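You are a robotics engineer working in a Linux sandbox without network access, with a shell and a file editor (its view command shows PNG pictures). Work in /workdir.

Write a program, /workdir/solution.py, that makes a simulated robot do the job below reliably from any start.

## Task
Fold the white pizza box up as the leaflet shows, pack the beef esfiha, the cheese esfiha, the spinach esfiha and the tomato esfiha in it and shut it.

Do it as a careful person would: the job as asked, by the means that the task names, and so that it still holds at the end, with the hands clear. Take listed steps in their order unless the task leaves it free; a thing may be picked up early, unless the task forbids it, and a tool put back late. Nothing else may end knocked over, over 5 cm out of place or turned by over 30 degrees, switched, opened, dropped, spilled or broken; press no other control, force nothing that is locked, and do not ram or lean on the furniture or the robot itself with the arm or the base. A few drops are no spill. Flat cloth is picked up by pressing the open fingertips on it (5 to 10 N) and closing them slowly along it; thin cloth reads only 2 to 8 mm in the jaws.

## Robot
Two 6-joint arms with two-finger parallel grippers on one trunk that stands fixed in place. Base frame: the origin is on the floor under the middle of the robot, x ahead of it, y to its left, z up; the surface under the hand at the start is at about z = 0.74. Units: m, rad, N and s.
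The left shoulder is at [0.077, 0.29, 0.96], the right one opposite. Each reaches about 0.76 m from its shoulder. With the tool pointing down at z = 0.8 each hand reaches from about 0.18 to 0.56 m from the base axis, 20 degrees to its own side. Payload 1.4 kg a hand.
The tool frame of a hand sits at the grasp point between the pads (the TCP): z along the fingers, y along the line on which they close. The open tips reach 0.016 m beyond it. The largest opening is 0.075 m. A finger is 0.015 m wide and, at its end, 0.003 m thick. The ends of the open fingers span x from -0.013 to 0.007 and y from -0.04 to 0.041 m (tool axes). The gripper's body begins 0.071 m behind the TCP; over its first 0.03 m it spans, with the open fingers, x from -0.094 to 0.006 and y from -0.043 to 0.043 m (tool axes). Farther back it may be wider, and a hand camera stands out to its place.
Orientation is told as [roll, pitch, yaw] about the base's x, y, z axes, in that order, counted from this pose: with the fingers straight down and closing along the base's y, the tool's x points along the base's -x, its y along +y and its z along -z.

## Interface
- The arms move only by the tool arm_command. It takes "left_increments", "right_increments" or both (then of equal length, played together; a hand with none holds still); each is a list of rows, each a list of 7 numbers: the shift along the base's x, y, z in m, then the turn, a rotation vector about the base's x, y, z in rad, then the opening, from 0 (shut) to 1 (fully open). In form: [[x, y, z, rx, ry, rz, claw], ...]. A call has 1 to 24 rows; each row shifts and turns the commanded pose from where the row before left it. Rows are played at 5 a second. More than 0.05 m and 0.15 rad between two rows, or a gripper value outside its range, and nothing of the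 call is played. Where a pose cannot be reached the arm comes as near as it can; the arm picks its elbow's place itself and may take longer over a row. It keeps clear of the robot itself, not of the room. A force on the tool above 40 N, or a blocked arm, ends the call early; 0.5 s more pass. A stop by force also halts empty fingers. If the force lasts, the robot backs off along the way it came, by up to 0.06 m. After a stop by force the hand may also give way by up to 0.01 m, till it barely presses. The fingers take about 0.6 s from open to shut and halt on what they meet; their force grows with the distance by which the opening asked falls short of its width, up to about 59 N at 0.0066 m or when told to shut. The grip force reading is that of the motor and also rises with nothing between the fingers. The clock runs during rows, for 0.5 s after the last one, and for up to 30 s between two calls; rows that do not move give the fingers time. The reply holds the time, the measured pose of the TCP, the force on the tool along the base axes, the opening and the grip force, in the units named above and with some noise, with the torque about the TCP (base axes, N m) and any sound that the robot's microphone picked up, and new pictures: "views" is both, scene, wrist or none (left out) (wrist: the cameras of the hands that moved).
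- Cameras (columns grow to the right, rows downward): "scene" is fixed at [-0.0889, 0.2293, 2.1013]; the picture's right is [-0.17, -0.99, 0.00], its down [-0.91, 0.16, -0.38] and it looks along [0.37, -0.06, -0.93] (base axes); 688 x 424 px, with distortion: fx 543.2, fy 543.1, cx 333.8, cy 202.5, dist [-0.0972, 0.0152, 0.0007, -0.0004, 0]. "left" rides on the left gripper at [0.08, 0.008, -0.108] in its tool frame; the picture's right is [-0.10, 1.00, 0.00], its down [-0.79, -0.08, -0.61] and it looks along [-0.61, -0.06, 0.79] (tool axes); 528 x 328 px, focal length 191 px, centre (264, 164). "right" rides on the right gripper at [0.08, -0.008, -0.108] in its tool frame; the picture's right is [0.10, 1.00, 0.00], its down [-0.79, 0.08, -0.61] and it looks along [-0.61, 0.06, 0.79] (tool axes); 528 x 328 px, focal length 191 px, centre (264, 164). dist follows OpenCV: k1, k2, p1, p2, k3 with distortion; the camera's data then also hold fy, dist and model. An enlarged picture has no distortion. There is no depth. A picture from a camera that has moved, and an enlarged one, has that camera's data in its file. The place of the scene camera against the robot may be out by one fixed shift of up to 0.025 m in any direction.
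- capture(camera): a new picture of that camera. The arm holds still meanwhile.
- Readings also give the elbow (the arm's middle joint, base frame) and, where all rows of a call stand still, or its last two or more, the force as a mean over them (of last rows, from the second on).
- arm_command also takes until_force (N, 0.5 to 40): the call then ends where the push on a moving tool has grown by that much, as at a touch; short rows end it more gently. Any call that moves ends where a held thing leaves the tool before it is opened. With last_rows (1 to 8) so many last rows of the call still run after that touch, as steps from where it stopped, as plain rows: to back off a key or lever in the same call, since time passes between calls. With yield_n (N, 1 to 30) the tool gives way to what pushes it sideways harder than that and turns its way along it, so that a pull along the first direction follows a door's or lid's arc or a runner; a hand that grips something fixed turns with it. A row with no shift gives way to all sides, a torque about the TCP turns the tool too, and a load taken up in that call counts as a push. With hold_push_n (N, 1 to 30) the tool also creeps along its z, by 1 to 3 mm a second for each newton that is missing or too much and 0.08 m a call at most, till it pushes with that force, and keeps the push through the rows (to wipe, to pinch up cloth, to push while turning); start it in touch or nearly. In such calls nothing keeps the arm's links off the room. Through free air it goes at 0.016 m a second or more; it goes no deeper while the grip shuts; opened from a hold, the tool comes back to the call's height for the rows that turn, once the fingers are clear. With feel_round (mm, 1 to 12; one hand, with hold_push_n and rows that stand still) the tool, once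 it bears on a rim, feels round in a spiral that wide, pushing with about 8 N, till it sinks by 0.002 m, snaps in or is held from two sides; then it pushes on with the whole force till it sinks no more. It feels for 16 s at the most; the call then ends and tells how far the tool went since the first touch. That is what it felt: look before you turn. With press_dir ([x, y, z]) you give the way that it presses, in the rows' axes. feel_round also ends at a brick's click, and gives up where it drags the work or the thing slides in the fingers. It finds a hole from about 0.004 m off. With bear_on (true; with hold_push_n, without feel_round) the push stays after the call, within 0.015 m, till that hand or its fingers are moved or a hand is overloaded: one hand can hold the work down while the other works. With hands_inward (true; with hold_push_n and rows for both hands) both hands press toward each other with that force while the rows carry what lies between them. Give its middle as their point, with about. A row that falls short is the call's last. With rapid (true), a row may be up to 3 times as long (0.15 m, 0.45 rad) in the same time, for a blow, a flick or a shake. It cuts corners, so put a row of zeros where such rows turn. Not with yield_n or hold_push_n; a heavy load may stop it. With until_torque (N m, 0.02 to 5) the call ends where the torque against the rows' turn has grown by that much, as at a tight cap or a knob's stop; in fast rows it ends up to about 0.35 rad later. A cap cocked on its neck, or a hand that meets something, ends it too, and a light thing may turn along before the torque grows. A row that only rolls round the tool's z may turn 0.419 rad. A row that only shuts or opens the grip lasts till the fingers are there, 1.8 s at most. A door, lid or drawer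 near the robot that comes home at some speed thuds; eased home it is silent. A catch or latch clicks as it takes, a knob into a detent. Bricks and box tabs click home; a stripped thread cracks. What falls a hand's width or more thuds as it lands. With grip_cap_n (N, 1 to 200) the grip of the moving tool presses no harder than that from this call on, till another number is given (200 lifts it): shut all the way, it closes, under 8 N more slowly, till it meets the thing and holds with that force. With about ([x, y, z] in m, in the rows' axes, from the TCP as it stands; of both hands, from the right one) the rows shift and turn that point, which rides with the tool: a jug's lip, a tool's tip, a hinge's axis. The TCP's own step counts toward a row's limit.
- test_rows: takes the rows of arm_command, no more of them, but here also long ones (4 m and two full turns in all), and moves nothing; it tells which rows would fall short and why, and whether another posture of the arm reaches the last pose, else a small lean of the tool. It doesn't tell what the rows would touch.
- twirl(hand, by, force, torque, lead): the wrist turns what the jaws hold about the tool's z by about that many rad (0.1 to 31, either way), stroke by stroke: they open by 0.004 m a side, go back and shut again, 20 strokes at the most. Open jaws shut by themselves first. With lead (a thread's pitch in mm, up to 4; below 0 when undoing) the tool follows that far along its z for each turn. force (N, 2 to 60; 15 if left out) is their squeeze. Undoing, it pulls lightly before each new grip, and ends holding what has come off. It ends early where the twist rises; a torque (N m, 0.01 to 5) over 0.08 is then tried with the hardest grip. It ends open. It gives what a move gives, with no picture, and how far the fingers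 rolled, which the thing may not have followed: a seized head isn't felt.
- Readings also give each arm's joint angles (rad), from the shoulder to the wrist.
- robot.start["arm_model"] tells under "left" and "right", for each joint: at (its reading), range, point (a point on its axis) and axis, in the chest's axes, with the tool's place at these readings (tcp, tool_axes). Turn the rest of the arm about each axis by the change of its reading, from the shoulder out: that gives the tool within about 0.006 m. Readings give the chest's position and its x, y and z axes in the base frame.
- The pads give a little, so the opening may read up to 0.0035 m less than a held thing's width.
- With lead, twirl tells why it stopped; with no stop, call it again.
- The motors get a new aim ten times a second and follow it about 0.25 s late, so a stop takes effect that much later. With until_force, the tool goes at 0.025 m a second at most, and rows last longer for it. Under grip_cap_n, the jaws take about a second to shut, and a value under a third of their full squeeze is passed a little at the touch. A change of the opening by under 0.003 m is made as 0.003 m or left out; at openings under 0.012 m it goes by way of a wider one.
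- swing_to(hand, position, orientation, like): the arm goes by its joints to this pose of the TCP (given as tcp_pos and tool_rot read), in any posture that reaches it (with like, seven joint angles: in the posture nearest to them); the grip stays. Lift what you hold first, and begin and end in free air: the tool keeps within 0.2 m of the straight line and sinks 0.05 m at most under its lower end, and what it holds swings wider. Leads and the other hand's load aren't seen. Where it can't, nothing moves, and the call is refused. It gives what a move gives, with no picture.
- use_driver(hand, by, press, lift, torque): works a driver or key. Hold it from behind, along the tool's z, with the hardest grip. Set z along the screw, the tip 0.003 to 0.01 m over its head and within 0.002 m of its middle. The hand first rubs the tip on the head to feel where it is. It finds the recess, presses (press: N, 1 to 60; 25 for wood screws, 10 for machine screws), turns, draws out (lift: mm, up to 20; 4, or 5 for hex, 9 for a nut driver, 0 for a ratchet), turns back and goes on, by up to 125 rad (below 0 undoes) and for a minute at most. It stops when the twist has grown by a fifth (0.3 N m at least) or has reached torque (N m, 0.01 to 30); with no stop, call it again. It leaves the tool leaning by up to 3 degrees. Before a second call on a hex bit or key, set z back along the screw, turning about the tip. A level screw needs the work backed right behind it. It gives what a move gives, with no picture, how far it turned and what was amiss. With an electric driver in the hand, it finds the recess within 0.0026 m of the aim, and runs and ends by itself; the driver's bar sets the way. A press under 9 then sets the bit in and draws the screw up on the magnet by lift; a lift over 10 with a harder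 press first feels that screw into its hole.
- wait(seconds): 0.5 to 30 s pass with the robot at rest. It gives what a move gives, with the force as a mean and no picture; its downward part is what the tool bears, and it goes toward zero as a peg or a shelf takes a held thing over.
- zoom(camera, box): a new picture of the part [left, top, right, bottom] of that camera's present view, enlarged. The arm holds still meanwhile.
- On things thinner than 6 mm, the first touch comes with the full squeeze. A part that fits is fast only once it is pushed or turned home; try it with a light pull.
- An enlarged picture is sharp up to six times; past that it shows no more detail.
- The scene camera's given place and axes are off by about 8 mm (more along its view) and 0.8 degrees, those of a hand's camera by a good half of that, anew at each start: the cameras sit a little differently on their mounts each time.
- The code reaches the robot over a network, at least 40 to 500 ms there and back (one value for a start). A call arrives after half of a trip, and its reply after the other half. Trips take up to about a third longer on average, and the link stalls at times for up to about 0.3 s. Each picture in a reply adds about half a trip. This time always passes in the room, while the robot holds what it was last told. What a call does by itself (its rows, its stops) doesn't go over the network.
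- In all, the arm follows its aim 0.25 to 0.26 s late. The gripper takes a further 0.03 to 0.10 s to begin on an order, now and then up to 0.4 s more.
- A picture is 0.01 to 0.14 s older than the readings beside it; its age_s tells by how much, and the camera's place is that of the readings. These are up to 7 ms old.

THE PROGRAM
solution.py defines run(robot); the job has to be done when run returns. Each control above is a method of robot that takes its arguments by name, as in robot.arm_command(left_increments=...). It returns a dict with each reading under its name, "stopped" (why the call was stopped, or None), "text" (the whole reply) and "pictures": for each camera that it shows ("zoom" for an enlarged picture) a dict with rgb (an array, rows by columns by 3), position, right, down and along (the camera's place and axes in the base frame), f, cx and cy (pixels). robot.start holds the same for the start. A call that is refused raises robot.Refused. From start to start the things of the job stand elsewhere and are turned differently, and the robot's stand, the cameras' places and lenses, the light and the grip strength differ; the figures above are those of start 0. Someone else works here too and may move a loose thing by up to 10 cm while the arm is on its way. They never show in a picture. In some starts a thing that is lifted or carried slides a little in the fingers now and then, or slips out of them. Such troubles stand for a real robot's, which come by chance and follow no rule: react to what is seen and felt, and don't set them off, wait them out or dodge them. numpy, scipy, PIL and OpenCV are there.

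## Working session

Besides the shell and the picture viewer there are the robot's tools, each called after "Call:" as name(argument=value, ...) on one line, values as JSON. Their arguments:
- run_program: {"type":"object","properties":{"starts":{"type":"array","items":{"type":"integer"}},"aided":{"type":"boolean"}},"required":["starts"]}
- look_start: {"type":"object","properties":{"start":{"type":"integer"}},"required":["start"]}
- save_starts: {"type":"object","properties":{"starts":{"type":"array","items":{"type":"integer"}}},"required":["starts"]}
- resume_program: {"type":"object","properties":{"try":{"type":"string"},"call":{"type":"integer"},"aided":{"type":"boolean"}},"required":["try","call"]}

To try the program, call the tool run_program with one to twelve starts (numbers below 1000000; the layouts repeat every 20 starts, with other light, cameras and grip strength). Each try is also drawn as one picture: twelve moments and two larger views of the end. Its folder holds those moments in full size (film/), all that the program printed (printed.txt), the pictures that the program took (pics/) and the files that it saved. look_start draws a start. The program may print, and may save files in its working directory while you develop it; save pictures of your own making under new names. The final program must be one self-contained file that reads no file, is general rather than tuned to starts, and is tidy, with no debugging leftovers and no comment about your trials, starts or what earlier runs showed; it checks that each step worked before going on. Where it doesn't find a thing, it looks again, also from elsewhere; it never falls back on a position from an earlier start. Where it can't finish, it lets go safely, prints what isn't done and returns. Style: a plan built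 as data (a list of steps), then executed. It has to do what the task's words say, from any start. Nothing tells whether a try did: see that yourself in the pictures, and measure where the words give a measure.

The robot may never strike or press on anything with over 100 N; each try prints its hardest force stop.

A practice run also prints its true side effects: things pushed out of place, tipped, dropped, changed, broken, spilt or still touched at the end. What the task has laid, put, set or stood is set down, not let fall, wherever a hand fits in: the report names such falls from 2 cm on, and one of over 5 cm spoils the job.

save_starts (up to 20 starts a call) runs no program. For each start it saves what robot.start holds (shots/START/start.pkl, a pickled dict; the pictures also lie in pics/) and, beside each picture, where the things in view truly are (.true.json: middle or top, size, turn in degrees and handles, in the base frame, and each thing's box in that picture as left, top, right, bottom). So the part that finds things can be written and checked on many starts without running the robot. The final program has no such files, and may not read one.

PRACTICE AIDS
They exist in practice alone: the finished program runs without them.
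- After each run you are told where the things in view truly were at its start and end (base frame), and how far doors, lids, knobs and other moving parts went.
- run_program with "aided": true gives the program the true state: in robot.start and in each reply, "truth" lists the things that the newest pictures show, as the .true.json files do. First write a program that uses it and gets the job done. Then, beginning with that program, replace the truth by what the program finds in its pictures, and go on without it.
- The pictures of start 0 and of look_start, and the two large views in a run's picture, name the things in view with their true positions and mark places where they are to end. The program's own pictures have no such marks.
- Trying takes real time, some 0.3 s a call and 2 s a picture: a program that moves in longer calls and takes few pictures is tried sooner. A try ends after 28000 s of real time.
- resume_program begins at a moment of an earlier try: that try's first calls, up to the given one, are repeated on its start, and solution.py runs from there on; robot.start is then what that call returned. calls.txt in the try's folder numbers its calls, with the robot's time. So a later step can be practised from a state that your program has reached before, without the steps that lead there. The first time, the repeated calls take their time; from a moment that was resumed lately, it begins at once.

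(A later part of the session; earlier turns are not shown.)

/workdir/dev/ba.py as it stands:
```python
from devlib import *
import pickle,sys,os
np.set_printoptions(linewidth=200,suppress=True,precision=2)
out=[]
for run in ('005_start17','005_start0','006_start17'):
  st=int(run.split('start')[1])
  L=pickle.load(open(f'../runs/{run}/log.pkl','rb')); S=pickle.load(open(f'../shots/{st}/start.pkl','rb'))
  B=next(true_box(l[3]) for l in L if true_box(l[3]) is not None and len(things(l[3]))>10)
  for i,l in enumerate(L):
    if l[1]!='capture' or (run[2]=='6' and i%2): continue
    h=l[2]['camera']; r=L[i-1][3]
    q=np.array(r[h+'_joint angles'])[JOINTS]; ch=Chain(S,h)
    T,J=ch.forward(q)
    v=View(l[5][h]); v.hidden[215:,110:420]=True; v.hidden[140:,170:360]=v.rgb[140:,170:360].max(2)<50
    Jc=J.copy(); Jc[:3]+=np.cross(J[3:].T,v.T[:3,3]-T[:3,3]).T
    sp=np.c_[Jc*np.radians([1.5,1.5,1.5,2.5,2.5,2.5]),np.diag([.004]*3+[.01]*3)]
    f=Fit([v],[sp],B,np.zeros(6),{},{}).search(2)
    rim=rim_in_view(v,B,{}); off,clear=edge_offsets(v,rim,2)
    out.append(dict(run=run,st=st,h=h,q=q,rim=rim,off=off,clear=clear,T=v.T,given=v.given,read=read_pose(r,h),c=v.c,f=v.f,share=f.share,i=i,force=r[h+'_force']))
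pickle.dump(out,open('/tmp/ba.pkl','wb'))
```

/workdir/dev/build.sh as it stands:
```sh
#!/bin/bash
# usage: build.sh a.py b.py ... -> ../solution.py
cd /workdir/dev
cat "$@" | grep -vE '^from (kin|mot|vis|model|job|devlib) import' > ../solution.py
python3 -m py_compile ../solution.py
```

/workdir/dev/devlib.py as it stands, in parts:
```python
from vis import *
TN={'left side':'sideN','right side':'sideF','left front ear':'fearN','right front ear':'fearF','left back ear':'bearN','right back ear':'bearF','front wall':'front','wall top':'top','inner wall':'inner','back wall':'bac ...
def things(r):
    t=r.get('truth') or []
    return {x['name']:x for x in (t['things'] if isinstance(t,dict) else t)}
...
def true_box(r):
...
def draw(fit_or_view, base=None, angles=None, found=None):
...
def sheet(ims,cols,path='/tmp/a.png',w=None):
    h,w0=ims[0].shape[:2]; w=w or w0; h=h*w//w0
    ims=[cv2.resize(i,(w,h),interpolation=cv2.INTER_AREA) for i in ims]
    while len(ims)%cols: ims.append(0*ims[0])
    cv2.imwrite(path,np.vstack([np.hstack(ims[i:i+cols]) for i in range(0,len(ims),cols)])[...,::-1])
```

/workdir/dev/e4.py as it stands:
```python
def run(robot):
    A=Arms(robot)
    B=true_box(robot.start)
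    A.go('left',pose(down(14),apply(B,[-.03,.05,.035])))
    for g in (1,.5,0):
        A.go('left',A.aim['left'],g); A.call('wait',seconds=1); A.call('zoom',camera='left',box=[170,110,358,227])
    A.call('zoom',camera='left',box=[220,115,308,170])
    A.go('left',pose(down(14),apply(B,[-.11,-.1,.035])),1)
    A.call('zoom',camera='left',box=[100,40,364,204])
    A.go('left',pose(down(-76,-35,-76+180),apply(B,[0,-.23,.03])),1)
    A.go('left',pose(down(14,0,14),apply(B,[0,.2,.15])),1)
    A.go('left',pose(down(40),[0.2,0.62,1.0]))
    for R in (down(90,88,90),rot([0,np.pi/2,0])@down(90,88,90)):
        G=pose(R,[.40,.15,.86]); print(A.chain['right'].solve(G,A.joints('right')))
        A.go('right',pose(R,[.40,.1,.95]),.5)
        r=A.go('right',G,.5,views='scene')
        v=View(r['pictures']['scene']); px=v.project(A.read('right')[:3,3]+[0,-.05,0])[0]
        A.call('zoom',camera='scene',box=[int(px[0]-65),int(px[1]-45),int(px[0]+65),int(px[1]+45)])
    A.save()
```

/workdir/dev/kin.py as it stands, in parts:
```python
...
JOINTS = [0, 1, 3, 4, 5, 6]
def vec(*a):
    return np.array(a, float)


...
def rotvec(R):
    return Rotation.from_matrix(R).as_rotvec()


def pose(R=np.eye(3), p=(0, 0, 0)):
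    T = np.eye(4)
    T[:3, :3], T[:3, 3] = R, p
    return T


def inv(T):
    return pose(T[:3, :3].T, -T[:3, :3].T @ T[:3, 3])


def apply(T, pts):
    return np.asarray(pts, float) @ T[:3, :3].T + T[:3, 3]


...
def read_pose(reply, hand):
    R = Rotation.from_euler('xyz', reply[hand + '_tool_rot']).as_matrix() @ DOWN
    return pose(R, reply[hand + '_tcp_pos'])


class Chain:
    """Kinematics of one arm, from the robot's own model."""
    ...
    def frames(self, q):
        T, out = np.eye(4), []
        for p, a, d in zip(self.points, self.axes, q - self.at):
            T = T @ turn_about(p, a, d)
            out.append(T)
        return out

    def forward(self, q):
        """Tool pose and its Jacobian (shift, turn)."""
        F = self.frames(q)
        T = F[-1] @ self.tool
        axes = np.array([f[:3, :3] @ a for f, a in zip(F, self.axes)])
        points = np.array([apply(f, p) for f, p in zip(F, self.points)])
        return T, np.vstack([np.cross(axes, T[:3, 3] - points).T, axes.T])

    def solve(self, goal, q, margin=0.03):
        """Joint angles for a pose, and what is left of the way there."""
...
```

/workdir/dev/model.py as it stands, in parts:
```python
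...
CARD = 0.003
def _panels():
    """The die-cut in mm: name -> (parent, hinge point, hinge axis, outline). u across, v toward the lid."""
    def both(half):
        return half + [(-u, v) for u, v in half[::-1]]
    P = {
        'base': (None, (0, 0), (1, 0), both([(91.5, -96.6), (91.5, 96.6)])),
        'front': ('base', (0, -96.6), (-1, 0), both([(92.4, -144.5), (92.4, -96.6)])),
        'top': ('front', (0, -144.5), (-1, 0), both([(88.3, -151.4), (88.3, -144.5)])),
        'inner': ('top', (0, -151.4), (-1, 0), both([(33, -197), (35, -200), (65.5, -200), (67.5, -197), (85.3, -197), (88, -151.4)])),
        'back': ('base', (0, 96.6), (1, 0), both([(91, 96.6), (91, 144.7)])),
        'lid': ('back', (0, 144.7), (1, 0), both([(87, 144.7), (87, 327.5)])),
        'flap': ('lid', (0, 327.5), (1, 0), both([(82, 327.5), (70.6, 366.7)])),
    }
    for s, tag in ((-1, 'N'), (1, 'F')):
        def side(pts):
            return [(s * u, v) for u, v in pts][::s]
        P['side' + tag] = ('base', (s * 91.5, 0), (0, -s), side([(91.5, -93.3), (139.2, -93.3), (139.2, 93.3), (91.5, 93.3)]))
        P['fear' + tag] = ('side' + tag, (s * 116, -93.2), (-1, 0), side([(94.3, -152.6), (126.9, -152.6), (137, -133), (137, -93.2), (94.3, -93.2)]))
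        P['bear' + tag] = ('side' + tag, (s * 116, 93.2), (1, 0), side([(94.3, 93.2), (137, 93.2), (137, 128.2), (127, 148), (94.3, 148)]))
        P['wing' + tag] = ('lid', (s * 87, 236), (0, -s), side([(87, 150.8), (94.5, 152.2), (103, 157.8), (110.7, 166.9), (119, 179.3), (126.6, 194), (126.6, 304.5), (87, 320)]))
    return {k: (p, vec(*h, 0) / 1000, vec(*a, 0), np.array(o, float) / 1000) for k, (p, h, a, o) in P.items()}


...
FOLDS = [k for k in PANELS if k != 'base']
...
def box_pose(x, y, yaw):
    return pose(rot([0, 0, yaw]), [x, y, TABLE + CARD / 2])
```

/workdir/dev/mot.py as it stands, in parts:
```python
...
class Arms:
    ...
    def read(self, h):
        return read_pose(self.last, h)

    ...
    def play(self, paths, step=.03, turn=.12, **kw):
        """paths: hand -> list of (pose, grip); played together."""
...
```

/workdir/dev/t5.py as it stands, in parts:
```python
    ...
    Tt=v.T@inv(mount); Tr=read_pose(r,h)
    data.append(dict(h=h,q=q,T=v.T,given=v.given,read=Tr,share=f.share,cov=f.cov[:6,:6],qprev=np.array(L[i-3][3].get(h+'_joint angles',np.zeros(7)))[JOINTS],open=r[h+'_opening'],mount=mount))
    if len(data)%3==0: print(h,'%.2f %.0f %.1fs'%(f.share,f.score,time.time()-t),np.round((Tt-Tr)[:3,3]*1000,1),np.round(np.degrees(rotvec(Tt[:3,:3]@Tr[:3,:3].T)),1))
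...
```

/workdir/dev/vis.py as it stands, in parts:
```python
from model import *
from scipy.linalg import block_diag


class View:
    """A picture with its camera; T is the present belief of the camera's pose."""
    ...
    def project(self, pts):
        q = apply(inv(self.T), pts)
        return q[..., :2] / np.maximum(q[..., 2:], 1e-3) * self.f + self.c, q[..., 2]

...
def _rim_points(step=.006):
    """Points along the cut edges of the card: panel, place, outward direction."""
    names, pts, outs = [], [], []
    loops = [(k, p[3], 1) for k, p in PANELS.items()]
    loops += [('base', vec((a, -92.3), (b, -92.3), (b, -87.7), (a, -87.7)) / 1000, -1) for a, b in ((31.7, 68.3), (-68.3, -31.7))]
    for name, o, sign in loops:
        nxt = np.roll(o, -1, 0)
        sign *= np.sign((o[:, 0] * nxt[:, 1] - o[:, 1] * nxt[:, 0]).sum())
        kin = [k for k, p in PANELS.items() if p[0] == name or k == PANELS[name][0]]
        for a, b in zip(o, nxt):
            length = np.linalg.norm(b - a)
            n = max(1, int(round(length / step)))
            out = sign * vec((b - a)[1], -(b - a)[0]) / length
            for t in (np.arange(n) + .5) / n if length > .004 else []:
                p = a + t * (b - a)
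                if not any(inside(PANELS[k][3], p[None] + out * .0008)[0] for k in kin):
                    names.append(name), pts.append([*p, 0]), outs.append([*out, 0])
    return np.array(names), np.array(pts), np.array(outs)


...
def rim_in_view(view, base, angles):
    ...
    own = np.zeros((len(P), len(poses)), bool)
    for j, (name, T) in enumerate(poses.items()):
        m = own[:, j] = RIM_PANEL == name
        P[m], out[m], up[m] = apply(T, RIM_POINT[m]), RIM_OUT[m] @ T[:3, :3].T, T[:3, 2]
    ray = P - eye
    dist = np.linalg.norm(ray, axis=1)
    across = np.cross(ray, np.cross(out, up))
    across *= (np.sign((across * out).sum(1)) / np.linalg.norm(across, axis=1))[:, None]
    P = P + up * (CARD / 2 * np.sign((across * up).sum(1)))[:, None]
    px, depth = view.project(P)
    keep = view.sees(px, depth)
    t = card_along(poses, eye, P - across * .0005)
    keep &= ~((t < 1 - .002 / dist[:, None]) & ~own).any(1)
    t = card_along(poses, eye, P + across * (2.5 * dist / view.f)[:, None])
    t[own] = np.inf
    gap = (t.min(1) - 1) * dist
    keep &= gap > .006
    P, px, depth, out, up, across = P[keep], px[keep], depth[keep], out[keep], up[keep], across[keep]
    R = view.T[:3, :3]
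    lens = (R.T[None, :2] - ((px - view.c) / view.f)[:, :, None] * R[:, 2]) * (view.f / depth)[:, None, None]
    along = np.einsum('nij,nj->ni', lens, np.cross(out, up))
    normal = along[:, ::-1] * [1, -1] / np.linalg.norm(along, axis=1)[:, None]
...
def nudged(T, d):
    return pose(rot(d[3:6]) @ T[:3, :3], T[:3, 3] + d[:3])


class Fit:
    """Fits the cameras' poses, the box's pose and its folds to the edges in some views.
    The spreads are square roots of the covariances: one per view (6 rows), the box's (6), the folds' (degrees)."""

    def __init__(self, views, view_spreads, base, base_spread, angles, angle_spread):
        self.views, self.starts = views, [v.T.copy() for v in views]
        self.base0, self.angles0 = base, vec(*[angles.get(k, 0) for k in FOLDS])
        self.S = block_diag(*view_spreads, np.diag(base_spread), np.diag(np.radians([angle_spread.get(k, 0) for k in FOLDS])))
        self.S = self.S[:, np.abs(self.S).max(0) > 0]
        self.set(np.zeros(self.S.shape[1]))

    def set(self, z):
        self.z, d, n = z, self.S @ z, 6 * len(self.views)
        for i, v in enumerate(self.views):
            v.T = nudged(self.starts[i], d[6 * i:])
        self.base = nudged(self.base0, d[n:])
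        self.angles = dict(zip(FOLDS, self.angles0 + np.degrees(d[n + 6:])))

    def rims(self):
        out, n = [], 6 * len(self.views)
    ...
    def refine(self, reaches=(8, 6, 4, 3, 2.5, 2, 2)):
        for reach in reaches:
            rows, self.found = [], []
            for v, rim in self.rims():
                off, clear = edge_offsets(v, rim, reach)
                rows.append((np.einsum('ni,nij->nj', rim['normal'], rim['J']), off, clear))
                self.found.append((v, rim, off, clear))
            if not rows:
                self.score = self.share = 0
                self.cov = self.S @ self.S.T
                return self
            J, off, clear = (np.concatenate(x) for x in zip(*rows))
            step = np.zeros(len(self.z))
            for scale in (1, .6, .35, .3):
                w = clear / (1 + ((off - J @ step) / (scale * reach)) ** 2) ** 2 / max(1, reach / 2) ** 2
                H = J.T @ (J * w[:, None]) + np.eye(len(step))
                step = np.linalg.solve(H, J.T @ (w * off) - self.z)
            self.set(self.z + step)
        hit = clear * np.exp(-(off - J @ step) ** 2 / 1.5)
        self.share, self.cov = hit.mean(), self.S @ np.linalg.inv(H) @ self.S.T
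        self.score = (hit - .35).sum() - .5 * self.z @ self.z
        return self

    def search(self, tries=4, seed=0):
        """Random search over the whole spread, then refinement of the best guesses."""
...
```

View /tmp/a.png

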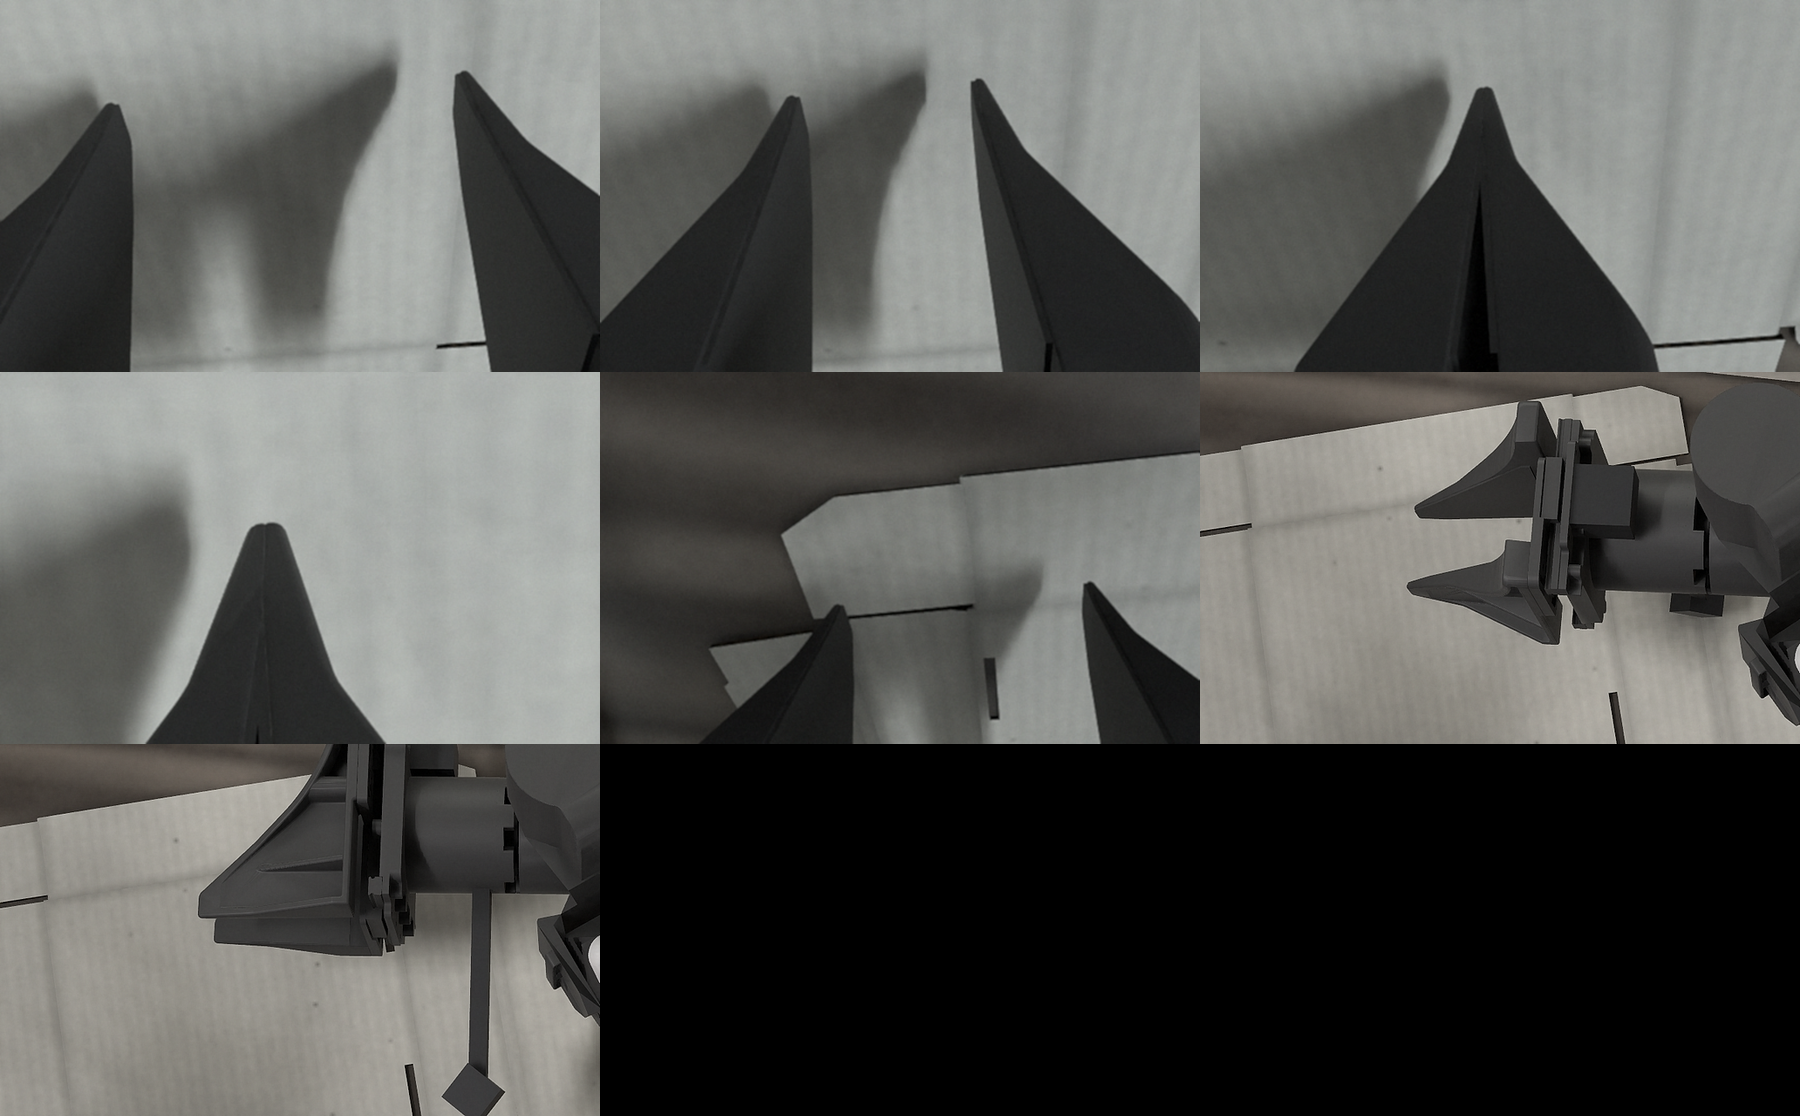

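```bash
cd /workdir/dev; python3 - <<'E'
s=open('vis.py').read()
s=s.replace("P = P + up * (CARD / 2 * np.sign((across * up).sum(1)))[:, None]","P = P - up * (CARD / 2 * np.sign((ray * up).sum(1)))[:, None]")
open('vis.py','w').write(s)
E
python3 ba.py; python3 ba2.py | head -c 3000
```

```text
med |res| 0.122 med |res| 0.151 med |res| 0.129 med |res| 0.115 med |res| 0.101 med |res| 0.104 
back 0.00 1.00 144.7: +0.17 (0.22) | back 1.00 0.00 91.0: -0.93 (0.09) | base -1.00 0.00 -68.3: +0.11 (0.07) | base 0.00 -1.00 87.7: -0.03 (0.22) | base 0.00 1.00 -92.3: +0.58 (0.22) | base 1.00 0.00 31.7: +0.43 (0.05) | base 1.00 0.00 91.5: -1.32 (0.14) | bear -1.00 0.00 -94.3: -0.03 (0.09) | bear 0.00 1.00 148.0: +0.52 (0.21) | bear 0.89 0.45 180.1: +0.45 (0.16) | bear 1.00 0.00 137.0: +0.40 (0.12) | fear -1.00 0.00 -94.3: +0.06 (0.09) | fear 0.00 -1.00 152.6: +0.21 (0.25) | fear 0.89 -0.46 182.7: +0.20 (0.19) | fear 1.00 0.00 137.0: +0.24 (0.12) | flap 0.00 1.00 366.7: -0.15 (0.33) | flap 0.96 0.28 170.2: +0.02 (0.15) | front 0.00 -1.00 144.5: +0.27 (0.25) | front 1.00 0.00 92.4: -1.10 (0.11) | inner 0.00 -1.00 197.0: -0.07 (0.27) | inner 0.00 -1.00 200.0: -0.13 (0.27) | inner 1.00 -0.06 96.8: +0.54 (0.09) | lid 0.00 1.00 327.5: -0.24 (0.31) | lid 1.00 0.00 87.0: +0.16 (0.10) | side 1.00 0.00 139.2: +0.01 (0.12) | top 1.00 0.00 88.3: +0.25 (0.09) | wing 0.18 -0.98 -132.3: +0.43 (0.22) | wing 0.36 0.93 329.7: +0.36 (0.29) | wing 0.55 -0.84 -75.1: +0.17 (0.17) | wing 0.76 -0.65 -23.3: +0.30 (0.14) | wing 0.83 -0.56 -0.8: +0.41 (0.12) | wing 0.89 -0.46 23.4: +0.15 (0.11) | wing 1.00 0.00 126.6: +0.15 (0.11) | 
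(0, 'left') f% -0.03 k1 -0.0006 bias -0.16 c [ 0.01 -0.22]
(0, 'right') f% 0.05 k1 0.0002 bias -0.05 c [ 0.09 -0.47]
(17, 'left') f% 0.03 k1 -0.0001 bias -0.02 c [-0.07 -0.  ]
(17, 'right') f% 0.15 k1 -0.0002 bias -0.10 c [0.05 0.06]
```

```bash
cd /workdir/dev; python3 - <<'E'
s=open('model.py').read()
s=s.replace("(92.4, -144.5), (92.4, -96.6)","(91.6, -144.5), (91.6, -96.6)").replace("(91, 96.6), (91, 144.7)","(90.4, 96.6), (90.4, 144.7)")
s=s.replace("(85.3, -197), (88, -151.4)","(85.8, -197), (88.5, -151.4)").replace("(88.3, -151.4), (88.3, -144.5)","(88.5, -151.4), (88.5, -144.5)")
s=s.replace("(137, 93.2), (137, 128.2), (127, 148), (94.3, 148)","(137.3, 93.2), (137.3, 128.4), (127.2, 148.4), (94.3, 148.4)")
s=s.replace("(94.3, -152.6), (126.9, -152.6), (137, -133), (137, -93.2)","(94.3, -152.8), (127, -152.8), (137.3, -133), (137.3, -93.2)")
s+='''

def _block(xs, ys, zs):
    return vec(*[(x, y, z) for x in xs for y in ys for z in zs])


def hand_shapes(opening):
    """Convex parts of a hand, in tool coordinates."""
    cuts = [_block((-.006, .007), (0, .002), (.016,)), _block((-.036, .007), (0, .008), (-.014,)),
            np.r_[_block((-.075, .008), (0,), (-.05,)), _block((-.075, -.004), (.035,), (-.055,))], _block((-.094, .008), (0, .035), (-.068,))]
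    fingers = [(np.r_[a, b] + [0, opening / 2, 0]) * [1, s, 1] for a, b in zip(cuts, cuts[1:]) for s in (-1, 1)]
    return fingers + [_block((-.094, .008), (-.052, .052), (-.062, -.085)), _block((-.09, -.012), (-.033, .033), (-.085, -.18)),
                      _block((-.02, .08), (-.012, .012), (-.125, -.135)), _block((.065, .11), (-.022, .022), (-.095, -.14))]
'''
open('model.py','w').write(s)
s=open('vis.py').read()
a=s.index('    """Fits the cameras'); b=s.index('    def set(self, z)')
s=s[:a]+'''    """Fits the cameras' poses, the box's pose and its folds to the edges in some views.
    spread: a square root of the prior covariance; 6 rows a view, 6 for the box, one a fold."""

    def __init__(self, views, base, angles, spread):
        self.views, self.starts = views, [v.T.copy() for v in views]
        self.base0, self.angles0 = base, vec(*[angles.get(k, 0) for k in FOLDS])
        u, s, vt = np.linalg.svd(spread, full_matrices=False)
        self.S, self.basis = (u * s)[:, s > 1e-5], vt[s > 1e-5]
        self.set(np.zeros(self.S.shape[1]))

'''+s[b:]
s=s.replace("self.cov = self.S @ self.S.T","self.cov = np.eye(len(self.z))").replace("self.S @ np.linalg.inv(H) @ self.S.T","np.linalg.inv(H)")
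s=s.replace("across * (2.5 * dist / view.f)[:, None]","across * np.maximum(3 * dist / view.f, .004)[:, None]")
s=s.replace("31.7, 68.3), (-68.3, -31.7","32, 68.2), (-68.2, -32").replace("-92.3","-92")
s=s.replace("from scipy.linalg import block_diag\n","")
open('vis.py','w').write(s)
E
cat > world.py <<'E'
from vis import *

HANDS = ('left', 'right')
DEG = np.pi / 180
ARM = {'left': 0, 'right': 30}
SCENE, BOX, FOLD, STATES = 60, 66, 72, 72 + len(FOLDS)
PLAY = vec(.25, .12, .15, .3, .35, .3) * DEG
APEX = vec(.005, .001, .0155)


def shifted(J, by):
    """The Jacobian of a point that lies 'by' from the one that J describes."""
    return np.r_[J[:3] + np.cross(J[3:].T, by).T, J[3:]]


class World:
    """A Kalman filter over the arms' errors, the cameras' mounts, the box's pose and its folds."""

    def __init__(self, start):
        self.chain = {h: Chain(start, h) for h in HANDS}
        self.mount = {h: inv(read_pose(start, h)) @ View(start['pictures'][h]).given for h in HANDS}
        self.q = {h: self.chain[h].at.copy() for h in HANDS}
        self.seen_at = dict(self.q)
        self.opening = {h: .075 for h in HANDS}
        self.read = {h: read_pose(start, h) for h in HANDS}
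        self.x = np.zeros(STATES)
        arm = np.r_[vec(1.3, 1.5, 1.5, 3, 1.5, 3) * DEG, vec(1, 1, 1, 1, 1, .7) * DEG, vec(0, .08, .15, 1, 2, 0) * DEG, PLAY, [.003] * 3, [.4 * DEG] * 3]
        self.P = np.diag(np.r_[arm, arm, [.015] * 3, [.8 * DEG] * 3, np.zeros(STATES - BOX)] ** 2)
        for h in HANDS:
            self.x[ARM[h] + 12:ARM[h] + 18] = vec(0, .1, .1, .5, -1.5, 0) * DEG
        self.base = box_pose(.4, .15, 0)
        self.angles = dict.fromkeys(FOLDS, 0.)

    def note(self, reply):
        for h in HANDS:
            self.q[h] = np.array(reply[h + '_joint angles'])[JOINTS]
            self.opening[h], self.read[h] = reply[h + '_opening'], read_pose(reply, h)

    def _terms(self, h, q):
        """How the joints' true angles depend on the state: offset, slope, sag under gravity, play."""
        ch = self.chain[h]
        F = ch.frames(q)
        P = [apply(f, p) for f, p in zip(F, ch.points)]
        masses = [(1.3, (P[1] + P[2]) / 2), (.9, (P[2] + P[3]) / 2), (.45, (P[3] + P[4]) / 2), (.4, P[5]), (.7, apply(F[5] @ ch.tool, [-.04, 0, -.1]))]
        load = [sum(9.81 * m * ((c - P[j])[0] * a[1] - (c - P[j])[1] * a[0]) for m, c in masses[max(j - 1, 0):])
                for j, a in enumerate(f[:3, :3] @ a for f, a in zip(F, ch.axes))]
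        return np.hstack([np.eye(6), np.diag(q - vec(.5, .7, 1.3, .9, 1.57, 0)), np.diag(load), np.eye(6)])

    def joint_error(self, h, q):
        return self._terms(h, q) @ self.x[ARM[h]:ARM[h] + 24]

    def true_of(self, h, T, q):
        """Where the tool truly is when it reads T at the joint angles q."""
        ch = self.chain[h]
        return ch.forward(q + self.joint_error(h, q))[0] @ inv(ch.forward(q)[0]) @ T

    def tool(self, h):
        return self.true_of(h, self.read[h], self.q[h])

    def aim_for(self, h, T, q):
        """The pose to command so that the tool truly gets to T; also the joints and how far it falls short."""
        ch = self.chain[h]
        true, short = ch.solve(T, q + self.joint_error(h, q), 0)
        for _ in range(2):
            q = true - self.joint_error(h, q)
        return T @ inv(ch.forward(true)[0]) @ ch.forward(q)[0], q, short

    def camera_mount(self, h):
        return nudged(self.mount[h], self.x[ARM[h] + 24:ARM[h] + 30])

    def view(self, camera, pic):
        """A view, placed as well as is known, and the Jacobian of its pose."""
        v, A = View(pic), np.zeros((6, STATES))
        if camera == 'scene':
            v.T = nudged(v.given, self.x[SCENE:BOX])
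            A[:, SCENE:BOX] = np.eye(6)
        else:
            q, i = self.q[camera], ARM[camera]
            keep = np.exp(-np.abs(q - self.seen_at[camera]) / .6 - .05)
            self.seen_at[camera] = q
            s = slice(i + 18, i + 24)
            self.x[s] *= keep
            self.P[s] *= keep[:, None]
            self.P[:, s] *= keep
            self.P[s, s] += np.diag(PLAY ** 2 * (1 - keep ** 2))
            tool = self.true_of(camera, v.given @ inv(self.mount[camera]), q)
            v.T = tool @ self.camera_mount(camera)
            J = self.chain[camera].forward(q + self.joint_error(camera, q))[1]
            A[:, i:i + 24] = shifted(J, v.T[:3, 3] - tool[:3, 3]) @ self._terms(camera, q)
            A[:, i + 24:i + 30] = np.kron(np.eye(2), tool[:3, :3])
        v.A, v.camera = A, camera
        self._hide_arms(v)
        return v

    def _hide_arms(self, v):
        mask = np.zeros(v.hidden.shape, 'u1')
        for h in HANDS:
            tool, ch = self.tool(h), self.chain[h]
            parts = [apply(tool, s) for s in hand_shapes(self.opening[h])]
            if h == v.camera:
                parts = parts[:-2]
            else:
                P = [apply(f, p) for f, p in zip(ch.frames(self.q[h] + self.joint_error(h, self.q[h])), ch.points)]
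                ball = _block(*[(-.036, .036)] * 3)
                parts += [np.r_[a + ball, b + ball] for a, b in zip(P, P[1:] + [apply(tool, [-.045, 0, -.15])])]
            for part in parts:
                px, depth = v.project(part)
                if (depth > .02).sum() > 2:
                    hull = cv2.convexHull(np.int32(np.clip(px[depth > .02], -5000, 5000)))
                    cv2.fillConvexPoly(mask, hull, 1)
                    cv2.polylines(mask, [hull], True, 1, int(np.clip(.007 * v.f / depth.max(), 3, 40)))
        v.hidden = mask > 0

    def doubt(self, shift=0., turn=0., **folds):
        """Allows for the box having moved (m, degrees); folds: name=(angle, spread), in degrees."""
        self.P[[BOX, BOX + 1, BOX + 5], [BOX, BOX + 1, BOX + 5]] += vec(shift, shift, turn * DEG) ** 2
        for name, (angle, spread) in folds.items():
            i = FOLD + FOLDS.index(name)
            self.angles[name], self.P[i], self.P[:, i] = self.angles[name] if angle is None else angle, 0, 0
            self.P[i, i] = (spread * DEG) ** 2

    def fit(self, views, tries=0):
        w, U = np.linalg.eigh(self.P)
        L = U * np.sqrt(np.maximum(w, 0))
        A = np.vstack([v.A for v in views] + [np.eye(STATES)[BOX:]])
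        noise = np.eye(len(A), 6 * len(views)) * np.tile([.0003] * 3 + [.08 * DEG] * 3, len(views))
        fit = Fit(views, self.base, self.angles, np.hstack([A @ L, noise]))
        fit.gain = L @ fit.basis[:, :STATES].T
        return fit.search(tries) if tries else fit.refine()

    def accept(self, fit):
        self.x[:BOX] += (fit.gain @ fit.z)[:BOX]
        self.P = self.P - fit.gain @ (np.eye(len(fit.z)) - fit.cov) @ fit.gain.T
        self.base, self.angles = fit.base, fit.angles

    def see_tips(self, h, pic):
        """Places the hand's camera against the open fingertips, seen before a bright ground."""
        v = View(pic, self.camera_mount(h))
        i, rows, misses = ARM[h] + 24, [], []
        for s in (-1, 1):
            tip = (APEX + [0, self.opening[h] / 2, 0]) * [1, s, 1]
            px = v.project(tip)[0]
            x0, y0 = np.maximum(np.int32(px - 45), 0)
            patch = v.gray[y0:y0 + 90, x0:x0 + 90]
            dark, light = np.percentile(patch, [2, 50])
            _, label = cv2.connectedComponents(np.uint8(patch < dark + .4 * (light - dark)))
            finger = label == label[-1, patch[-1].argmin()]
            top = np.flatnonzero(finger.any(1))[0]
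            if top < 2 or light < 1.4 * dark:
                return False
            seen = vec(x0 + np.nonzero(finger[top:top + 4])[1].mean(), y0 + top - .3)
            rows.append(np.array([(View.project(_moved(v, d), tip)[0] - px) / 1e-4 for d in np.eye(6) * 1e-4]).T)
            misses.append(seen - px)
        H = np.zeros((4, STATES))
        H[:, i:i + 6] = np.vstack(rows)
        K = self.P @ H.T @ np.linalg.inv(H @ self.P @ H.T + np.eye(4) * .7 ** 2)
        d = K @ np.concatenate(misses)
        self.x[:BOX] += d[:BOX]
        self.base = nudged(self.base, d[BOX:])
        self.P = self.P - K @ H @ self.P
        self.tip_miss = np.concatenate(misses)
        return True


def _moved(v, d):
    import copy
    w = copy.copy(v)
    w.T = nudged(v.T, d)
    return w
E
sed -i 's/^from vis import \*/from world import */' devlib.py
sed -i 's/(kin|mot|vis|model|job|devlib)/(kin|mot|vis|model|job|devlib|world|rig|food|seq)/' build.sh
sed -i 's/_block/block/g' model.py world.py
cat > t10.py <<'E'
from devlib import *
import pickle,sys,time
np.set_printoptions(linewidth=200,suppress=True,precision=1)
run=sys.argv[1]; st=int(run.split('start')[1])
L=pickle.load(open(f'../runs/{run}/log.pkl','rb')); S=pickle.load(open(f'../shots/{st}/start.pkl','rb'))
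B=next(true_box(l[3]) for l in L if true_box(l[3]) is not None and len(things(l[3]))>10)
W=World(S); W.base=B; ims=[]; E=[]
for i,l in enumerate(L):
    if 'left_tcp_pos' in l[3]: W.note(l[3])
    if l[1]=='zoom' and l[2]['camera']=='left' and W.opening['left']>.07 and i<5:
        print(W.see_tips('left',l[5]['zoom']),W.tip_miss,W.x[24:27]*1000); W.see_tips('left',l[5]['zoom']); print(W.tip_miss)
    if l[1]!='capture': continue
    h=l[2]['camera']; v=W.view(h,l[5][h]); T0=W.tool(h); t=time.time()
    f=W.fit([v],2); W.accept(f); E.append(np.r_[(W.tool(h)-T0)[:3,3]*1000,f.share*10])
    ims.append(draw(v,W.base,W.angles))
if E:
    print(np.round(np.linalg.norm(np.array(E)[:,:3],axis=1),1)); print(np.array(E)[:,3]); print(time.time()-t)
    for h in HANDS: print(np.degrees(W.x[ARM[h]:ARM[h]+18]),W.x[ARM[h]+24:ARM[h]+27]*1000)
    sheet(ims[1::8],3,w=400)
E
python3 t10.py 007_start17; python3 t10.py 005_start0;  python3 t10.py 005_start17
```

```text
True [-22.1 -14.    1.2 -18. ] [-9.3  1.5  7.5]
[ 1.6  1.2 -0.1  1.2]
[ 8.6  4.   1.5  6.1  2.7  3.8  2.4  2.2  2.5  0.9  1.7  1.4  0.7  1.   1.2  1.4  2.6  0.4  0.7  0.9  1.9  2.5 11.3  3.2  7.4  8.1  2.4  5.9  0.4  1.9  2.4  3.9  1.8  0.7  1.9  1.6  3.3  1.1  2.2
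  3.7  1.9  1.8  1.7  2.4]
[9.6 9.9 9.7 9.9 9.7 9.6 9.7 9.8 9.7 9.6 9.6 9.7 9.8 9.8 9.7 9.5 9.7 9.9 9.7 9.9 9.7 9.6 9.2 9.5 9.1 9.3 9.1 9.4 9.3 9.1 9.7 9.5 9.3 9.6 7.3 8.9 9.1 9.4 9.2 9.3 8.3 9.2 8.6 9.5]
0.34487175941467285
[-0.9 -0.1 -1.5  1.3 -0.9 -0.1 -1.1 -1.1  0.  -0.4 -0.3 -0.2  0.   0.1  0.1  0.1 -0.5 -0. ] [-2.7 -2.9 -0.5]
[-1.2  0.4 -1.2  2.3 -0.6  1.3 -0.4  0.   0.3 -0.2 -0.7 -0.1  0.   0.1  0.1 -0.1 -0.4  0. ] [-5.3 -1.7  3.3]
[10.6  1.7  3.4  3.   3.8  1.6  1.3  0.7  1.   1.2  1.1  1.3  0.2  1.6  2.6  0.9  1.   1.   1.   1.5  1.3  0.9 24.7 13.4 10.   4.4  6.   4.8  6.4 13.4  9.9  8.9  9.5 10.8  3.   1.9  3.8  4.7  3.5
  8.   2.3  4.4  3.1  7.2]
[9.8 9.7 9.8 9.6 9.1 9.7 9.4 9.7 9.6 9.8 9.5 9.8 9.5 9.5 9.4 9.7 9.6 9.8 9.7 9.3 9.7 9.6 9.7 9.6 8.6 9.5 9.6 9.6 9.4 9.5 9.4 9.5 9.6 9.5 9.5 9.5 9.5 9.8 8.3 9.2 9.3 9.5 9.8 8.2]
0.34421753883361816
[-0.1  0.2 -1.1  1.3  0.9  0.7 -0.8 -1.2 -0.3 -0.3 -0.3 -0.1  0.   0.   0.1  0.7 -0.3  0. ] [-7.   1.2  5.5]
[-0.9  2.5 -4.2  6.  -0.4 -4.  -2.3  0.4 -0.7  0.9 -1.3  0.1  0.   0.1  0.   0.7 -0.1 -0. ] [ 5.4  1.5 -5.8]
```

View /tmp/a.png

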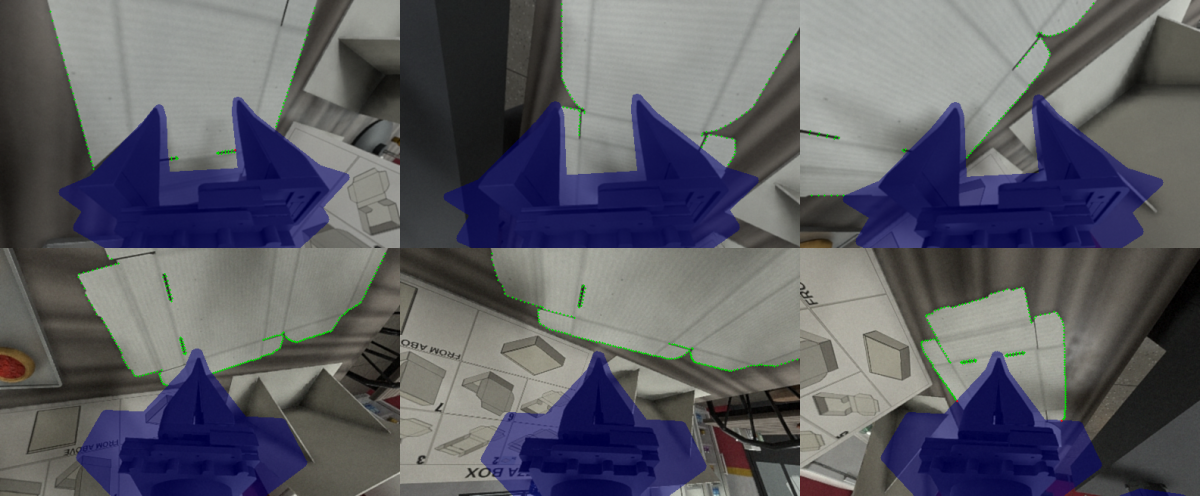

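```bash
cd /workdir/dev; cat > t11.py <<'E'
from devlib import *
import pickle,sys
np.set_printoptions(linewidth=200,suppress=True,precision=1)
D=[d for d in pickle.load(open('/tmp/ba.pkl','rb')) if d['run']=='005_start17' and d['h']=='right']
S=pickle.load(open(f'../shots/17/start.pkl','rb')); W=World(S); M=W.mount['right']
L=pickle.load(open(f'../runs/005_start17/log.pkl','rb'))
for d in D:
    Tt=d['T']@inv(M); Tr=d['read']; aim=L[d['i']][4]['right']
    print(np.round(d['q']*10),'rot',np.degrees(rotvec(Tt[:3,:3]@Tr[:3,:3].T)),'mov',(d['given']@inv(M)-Tr)[:3,3]*1000,'lag',(Tr-aim)[:3,3]*1000,'F',np.array(d['force']),np.round(Tr[:3,3]*100))
E
python3 t11.py | head -c 4000
```

```text
[ 8. 11.  7.  9. 11. -6.] rot [-4.2  3.5  2.2] mov [-0.4 -0.7 -0.1] lag [-0.2 -0.6  0.7] F [-6.3 -4.8 -1.9] [45. 13. 87.]
[ 7.  9. 13.  5. 17. -3.] rot [-3.9  3.7  2.8] mov [0.3 0.  0.2] lag [ 0.9 -1.1  1.6] F [2.4 1.5 0.2] [47.  2. 82.]
[ 8. 11.  8.  8. 17.  6.] rot [-4.1  3.4  2.5] mov [-0.2 -0.2  0.2] lag [ 2.3 -1.   1.2] F [-5.6 -4.3 -0.9] [48.  9. 83.]
[ 7. 10.  7. 12. 13.  8.] rot [-2.8  3.   2.5] mov [ 0.4 -0.2 -0. ] lag [-0.   0.6 -1.2] F [-2.7 -2.  -2.6] [41.  8. 90.]
[ 8.  9. 12. 10. 16. -2.] rot [-2.9  3.7  2.3] mov [ 0.4 -0.   0.1] lag [ 0.6 -0.2  1.2] F [0.3 0.5 0.7] [36.  2. 81.]
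[ 9.  8. 12.  6. 19. -4.] rot [-4.8  3.3  2.3] mov [0.1 0.2 0.6] lag [-0.4 -0.8 -1.3] F [-2.1 -3.2 -0.9] [46.  6. 89.]
[ 8.  4. 17.  7. 17. -2.] rot [-3.9  3.6  2.7] mov [ 0.2 -0.3 -0.2] lag [0.5 1.7 1.9] F [1.3 1.3 0.6] [36. -4. 89.]
[ 6. 11.  7. 12. 13.  0.] rot [-4.5  6.4  2.4] mov [-0.5 -0.2 -1.7] lag [2.4 0.3 4.5] F [-4.8 -2.5 -0.4] [44.  3. 88.]
[ 8.  9. 12.  9. 13. -4.] rot [-2.9  3.   2.4] mov [-0.4 -0.7 -0.5] lag [-0.5  1.  -0.4] F [ 3.2  4.  -1.1] [34.  6. 82.]
[ 9.  7. 14.  5. 14.  3.] rot [-4.2  2.1  2.4] mov [ 0.1 -0.4 -0.4] lag [-1.2 -0.1 -1.1] F [-1.5 -2.  -2.1] [33. 13. 88.]
[ 9. 13.  4. 10. 20.  2.] rot [-7.6  5.7  2.7] mov [ 0.2 -0.2 -0.6] lag [1.6 3.1 3.5] F [-3.1 -3.1  1. ] [47. 13. 85.]
[ 9.  9. 10.  8. 18.  4.] rot [-4.8  2.9  2.8] mov [-0.1 -0.7 -0.3] lag [-3.4 -2.  -2.8] F [ 5.4  6.5 -0.3] [42. 12. 88.]
[ 8.  8. 12.  9. 18.  8.] rot [-3.9  3.8  2.6] mov [ 0.1 -0.   0. ] lag [-3.5 -0.9  1.2] F [ 4.8  5.9 -0.6] [38.  3. 86.]
[ 5.  7. 15.  7. 15.  6.] rot [-2.7  3.5  2.2] mov [ 1.1 -0.6 -0.1] lag [-0.7 -1.4  1.2] F [-4.4 -2.8  0.7] [44. -2. 84.]
[ 8.  9. 13.  7. 12. -6.] rot [-2.9  2.7  2.1] mov [ 0.4 -0.5  0.1] lag [0.6 1.3 0.1] F [-0.9 -1.   0.8] [39.  7. 81.]
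[ 7.  7. 13.  6. 16.  6.] rot [-3.9  3.1  2.7] mov [ 0.2 -0.3 -0.1] lag [-0.5  0.7  2.8] F [-4.4 -3.  -0.6] [45.  5. 86.]
[11.  8. 13.  7. 21.  3.] rot [-5.7  2.7  2.6] mov [ 0.1 -0.1 -0.2] lag [1.3 0.5 4.9] F [-1.3 -3.2 -0.9] [34. 11. 86.]
[ 7. 10. 10.  9. 16. -3.] rot [-3.5  3.5  2.3] mov [ 0.9 -0.3  0.5] lag [0.1 4.7 2.3] F [-4.2 -3.3 -0.1] [44.  3. 82.]
[ 8. 10.  8. 10. 13.  8.] rot [-3.7  2.7  2.3] mov [ 0.4 -0.1  0.1] lag [ 0.7 -2.4  0.8] F [ 3.7  3.4 -0.8] [37. 14. 89.]
[ 9.  6. 15.  9. 17. -5.] rot [-3.9  3.3  2.4] mov [ 0.  -0.1 -0.2] lag [-0.8  2.6  1.2] F [-2.7 -4.4 -0.5] [36.  1. 87.]
[ 6.  7. 12.  9. 15.  6.] rot [-2.8  3.1  2.4] mov [ 0.9 -0.3  0.2] lag [-0.9  1.8  1.3] F [-4.7 -3.7 -1.3] [43.  0. 90.]
[ 8.  6. 18.  1. 19.  6.] rot [-4.7  3.4  2.7] mov [-0.5 -0.5 -1.1] lag [-0.2  2.7  3.3] F [ 3.9  4.  -1.5] [41.  5. 81.]
```

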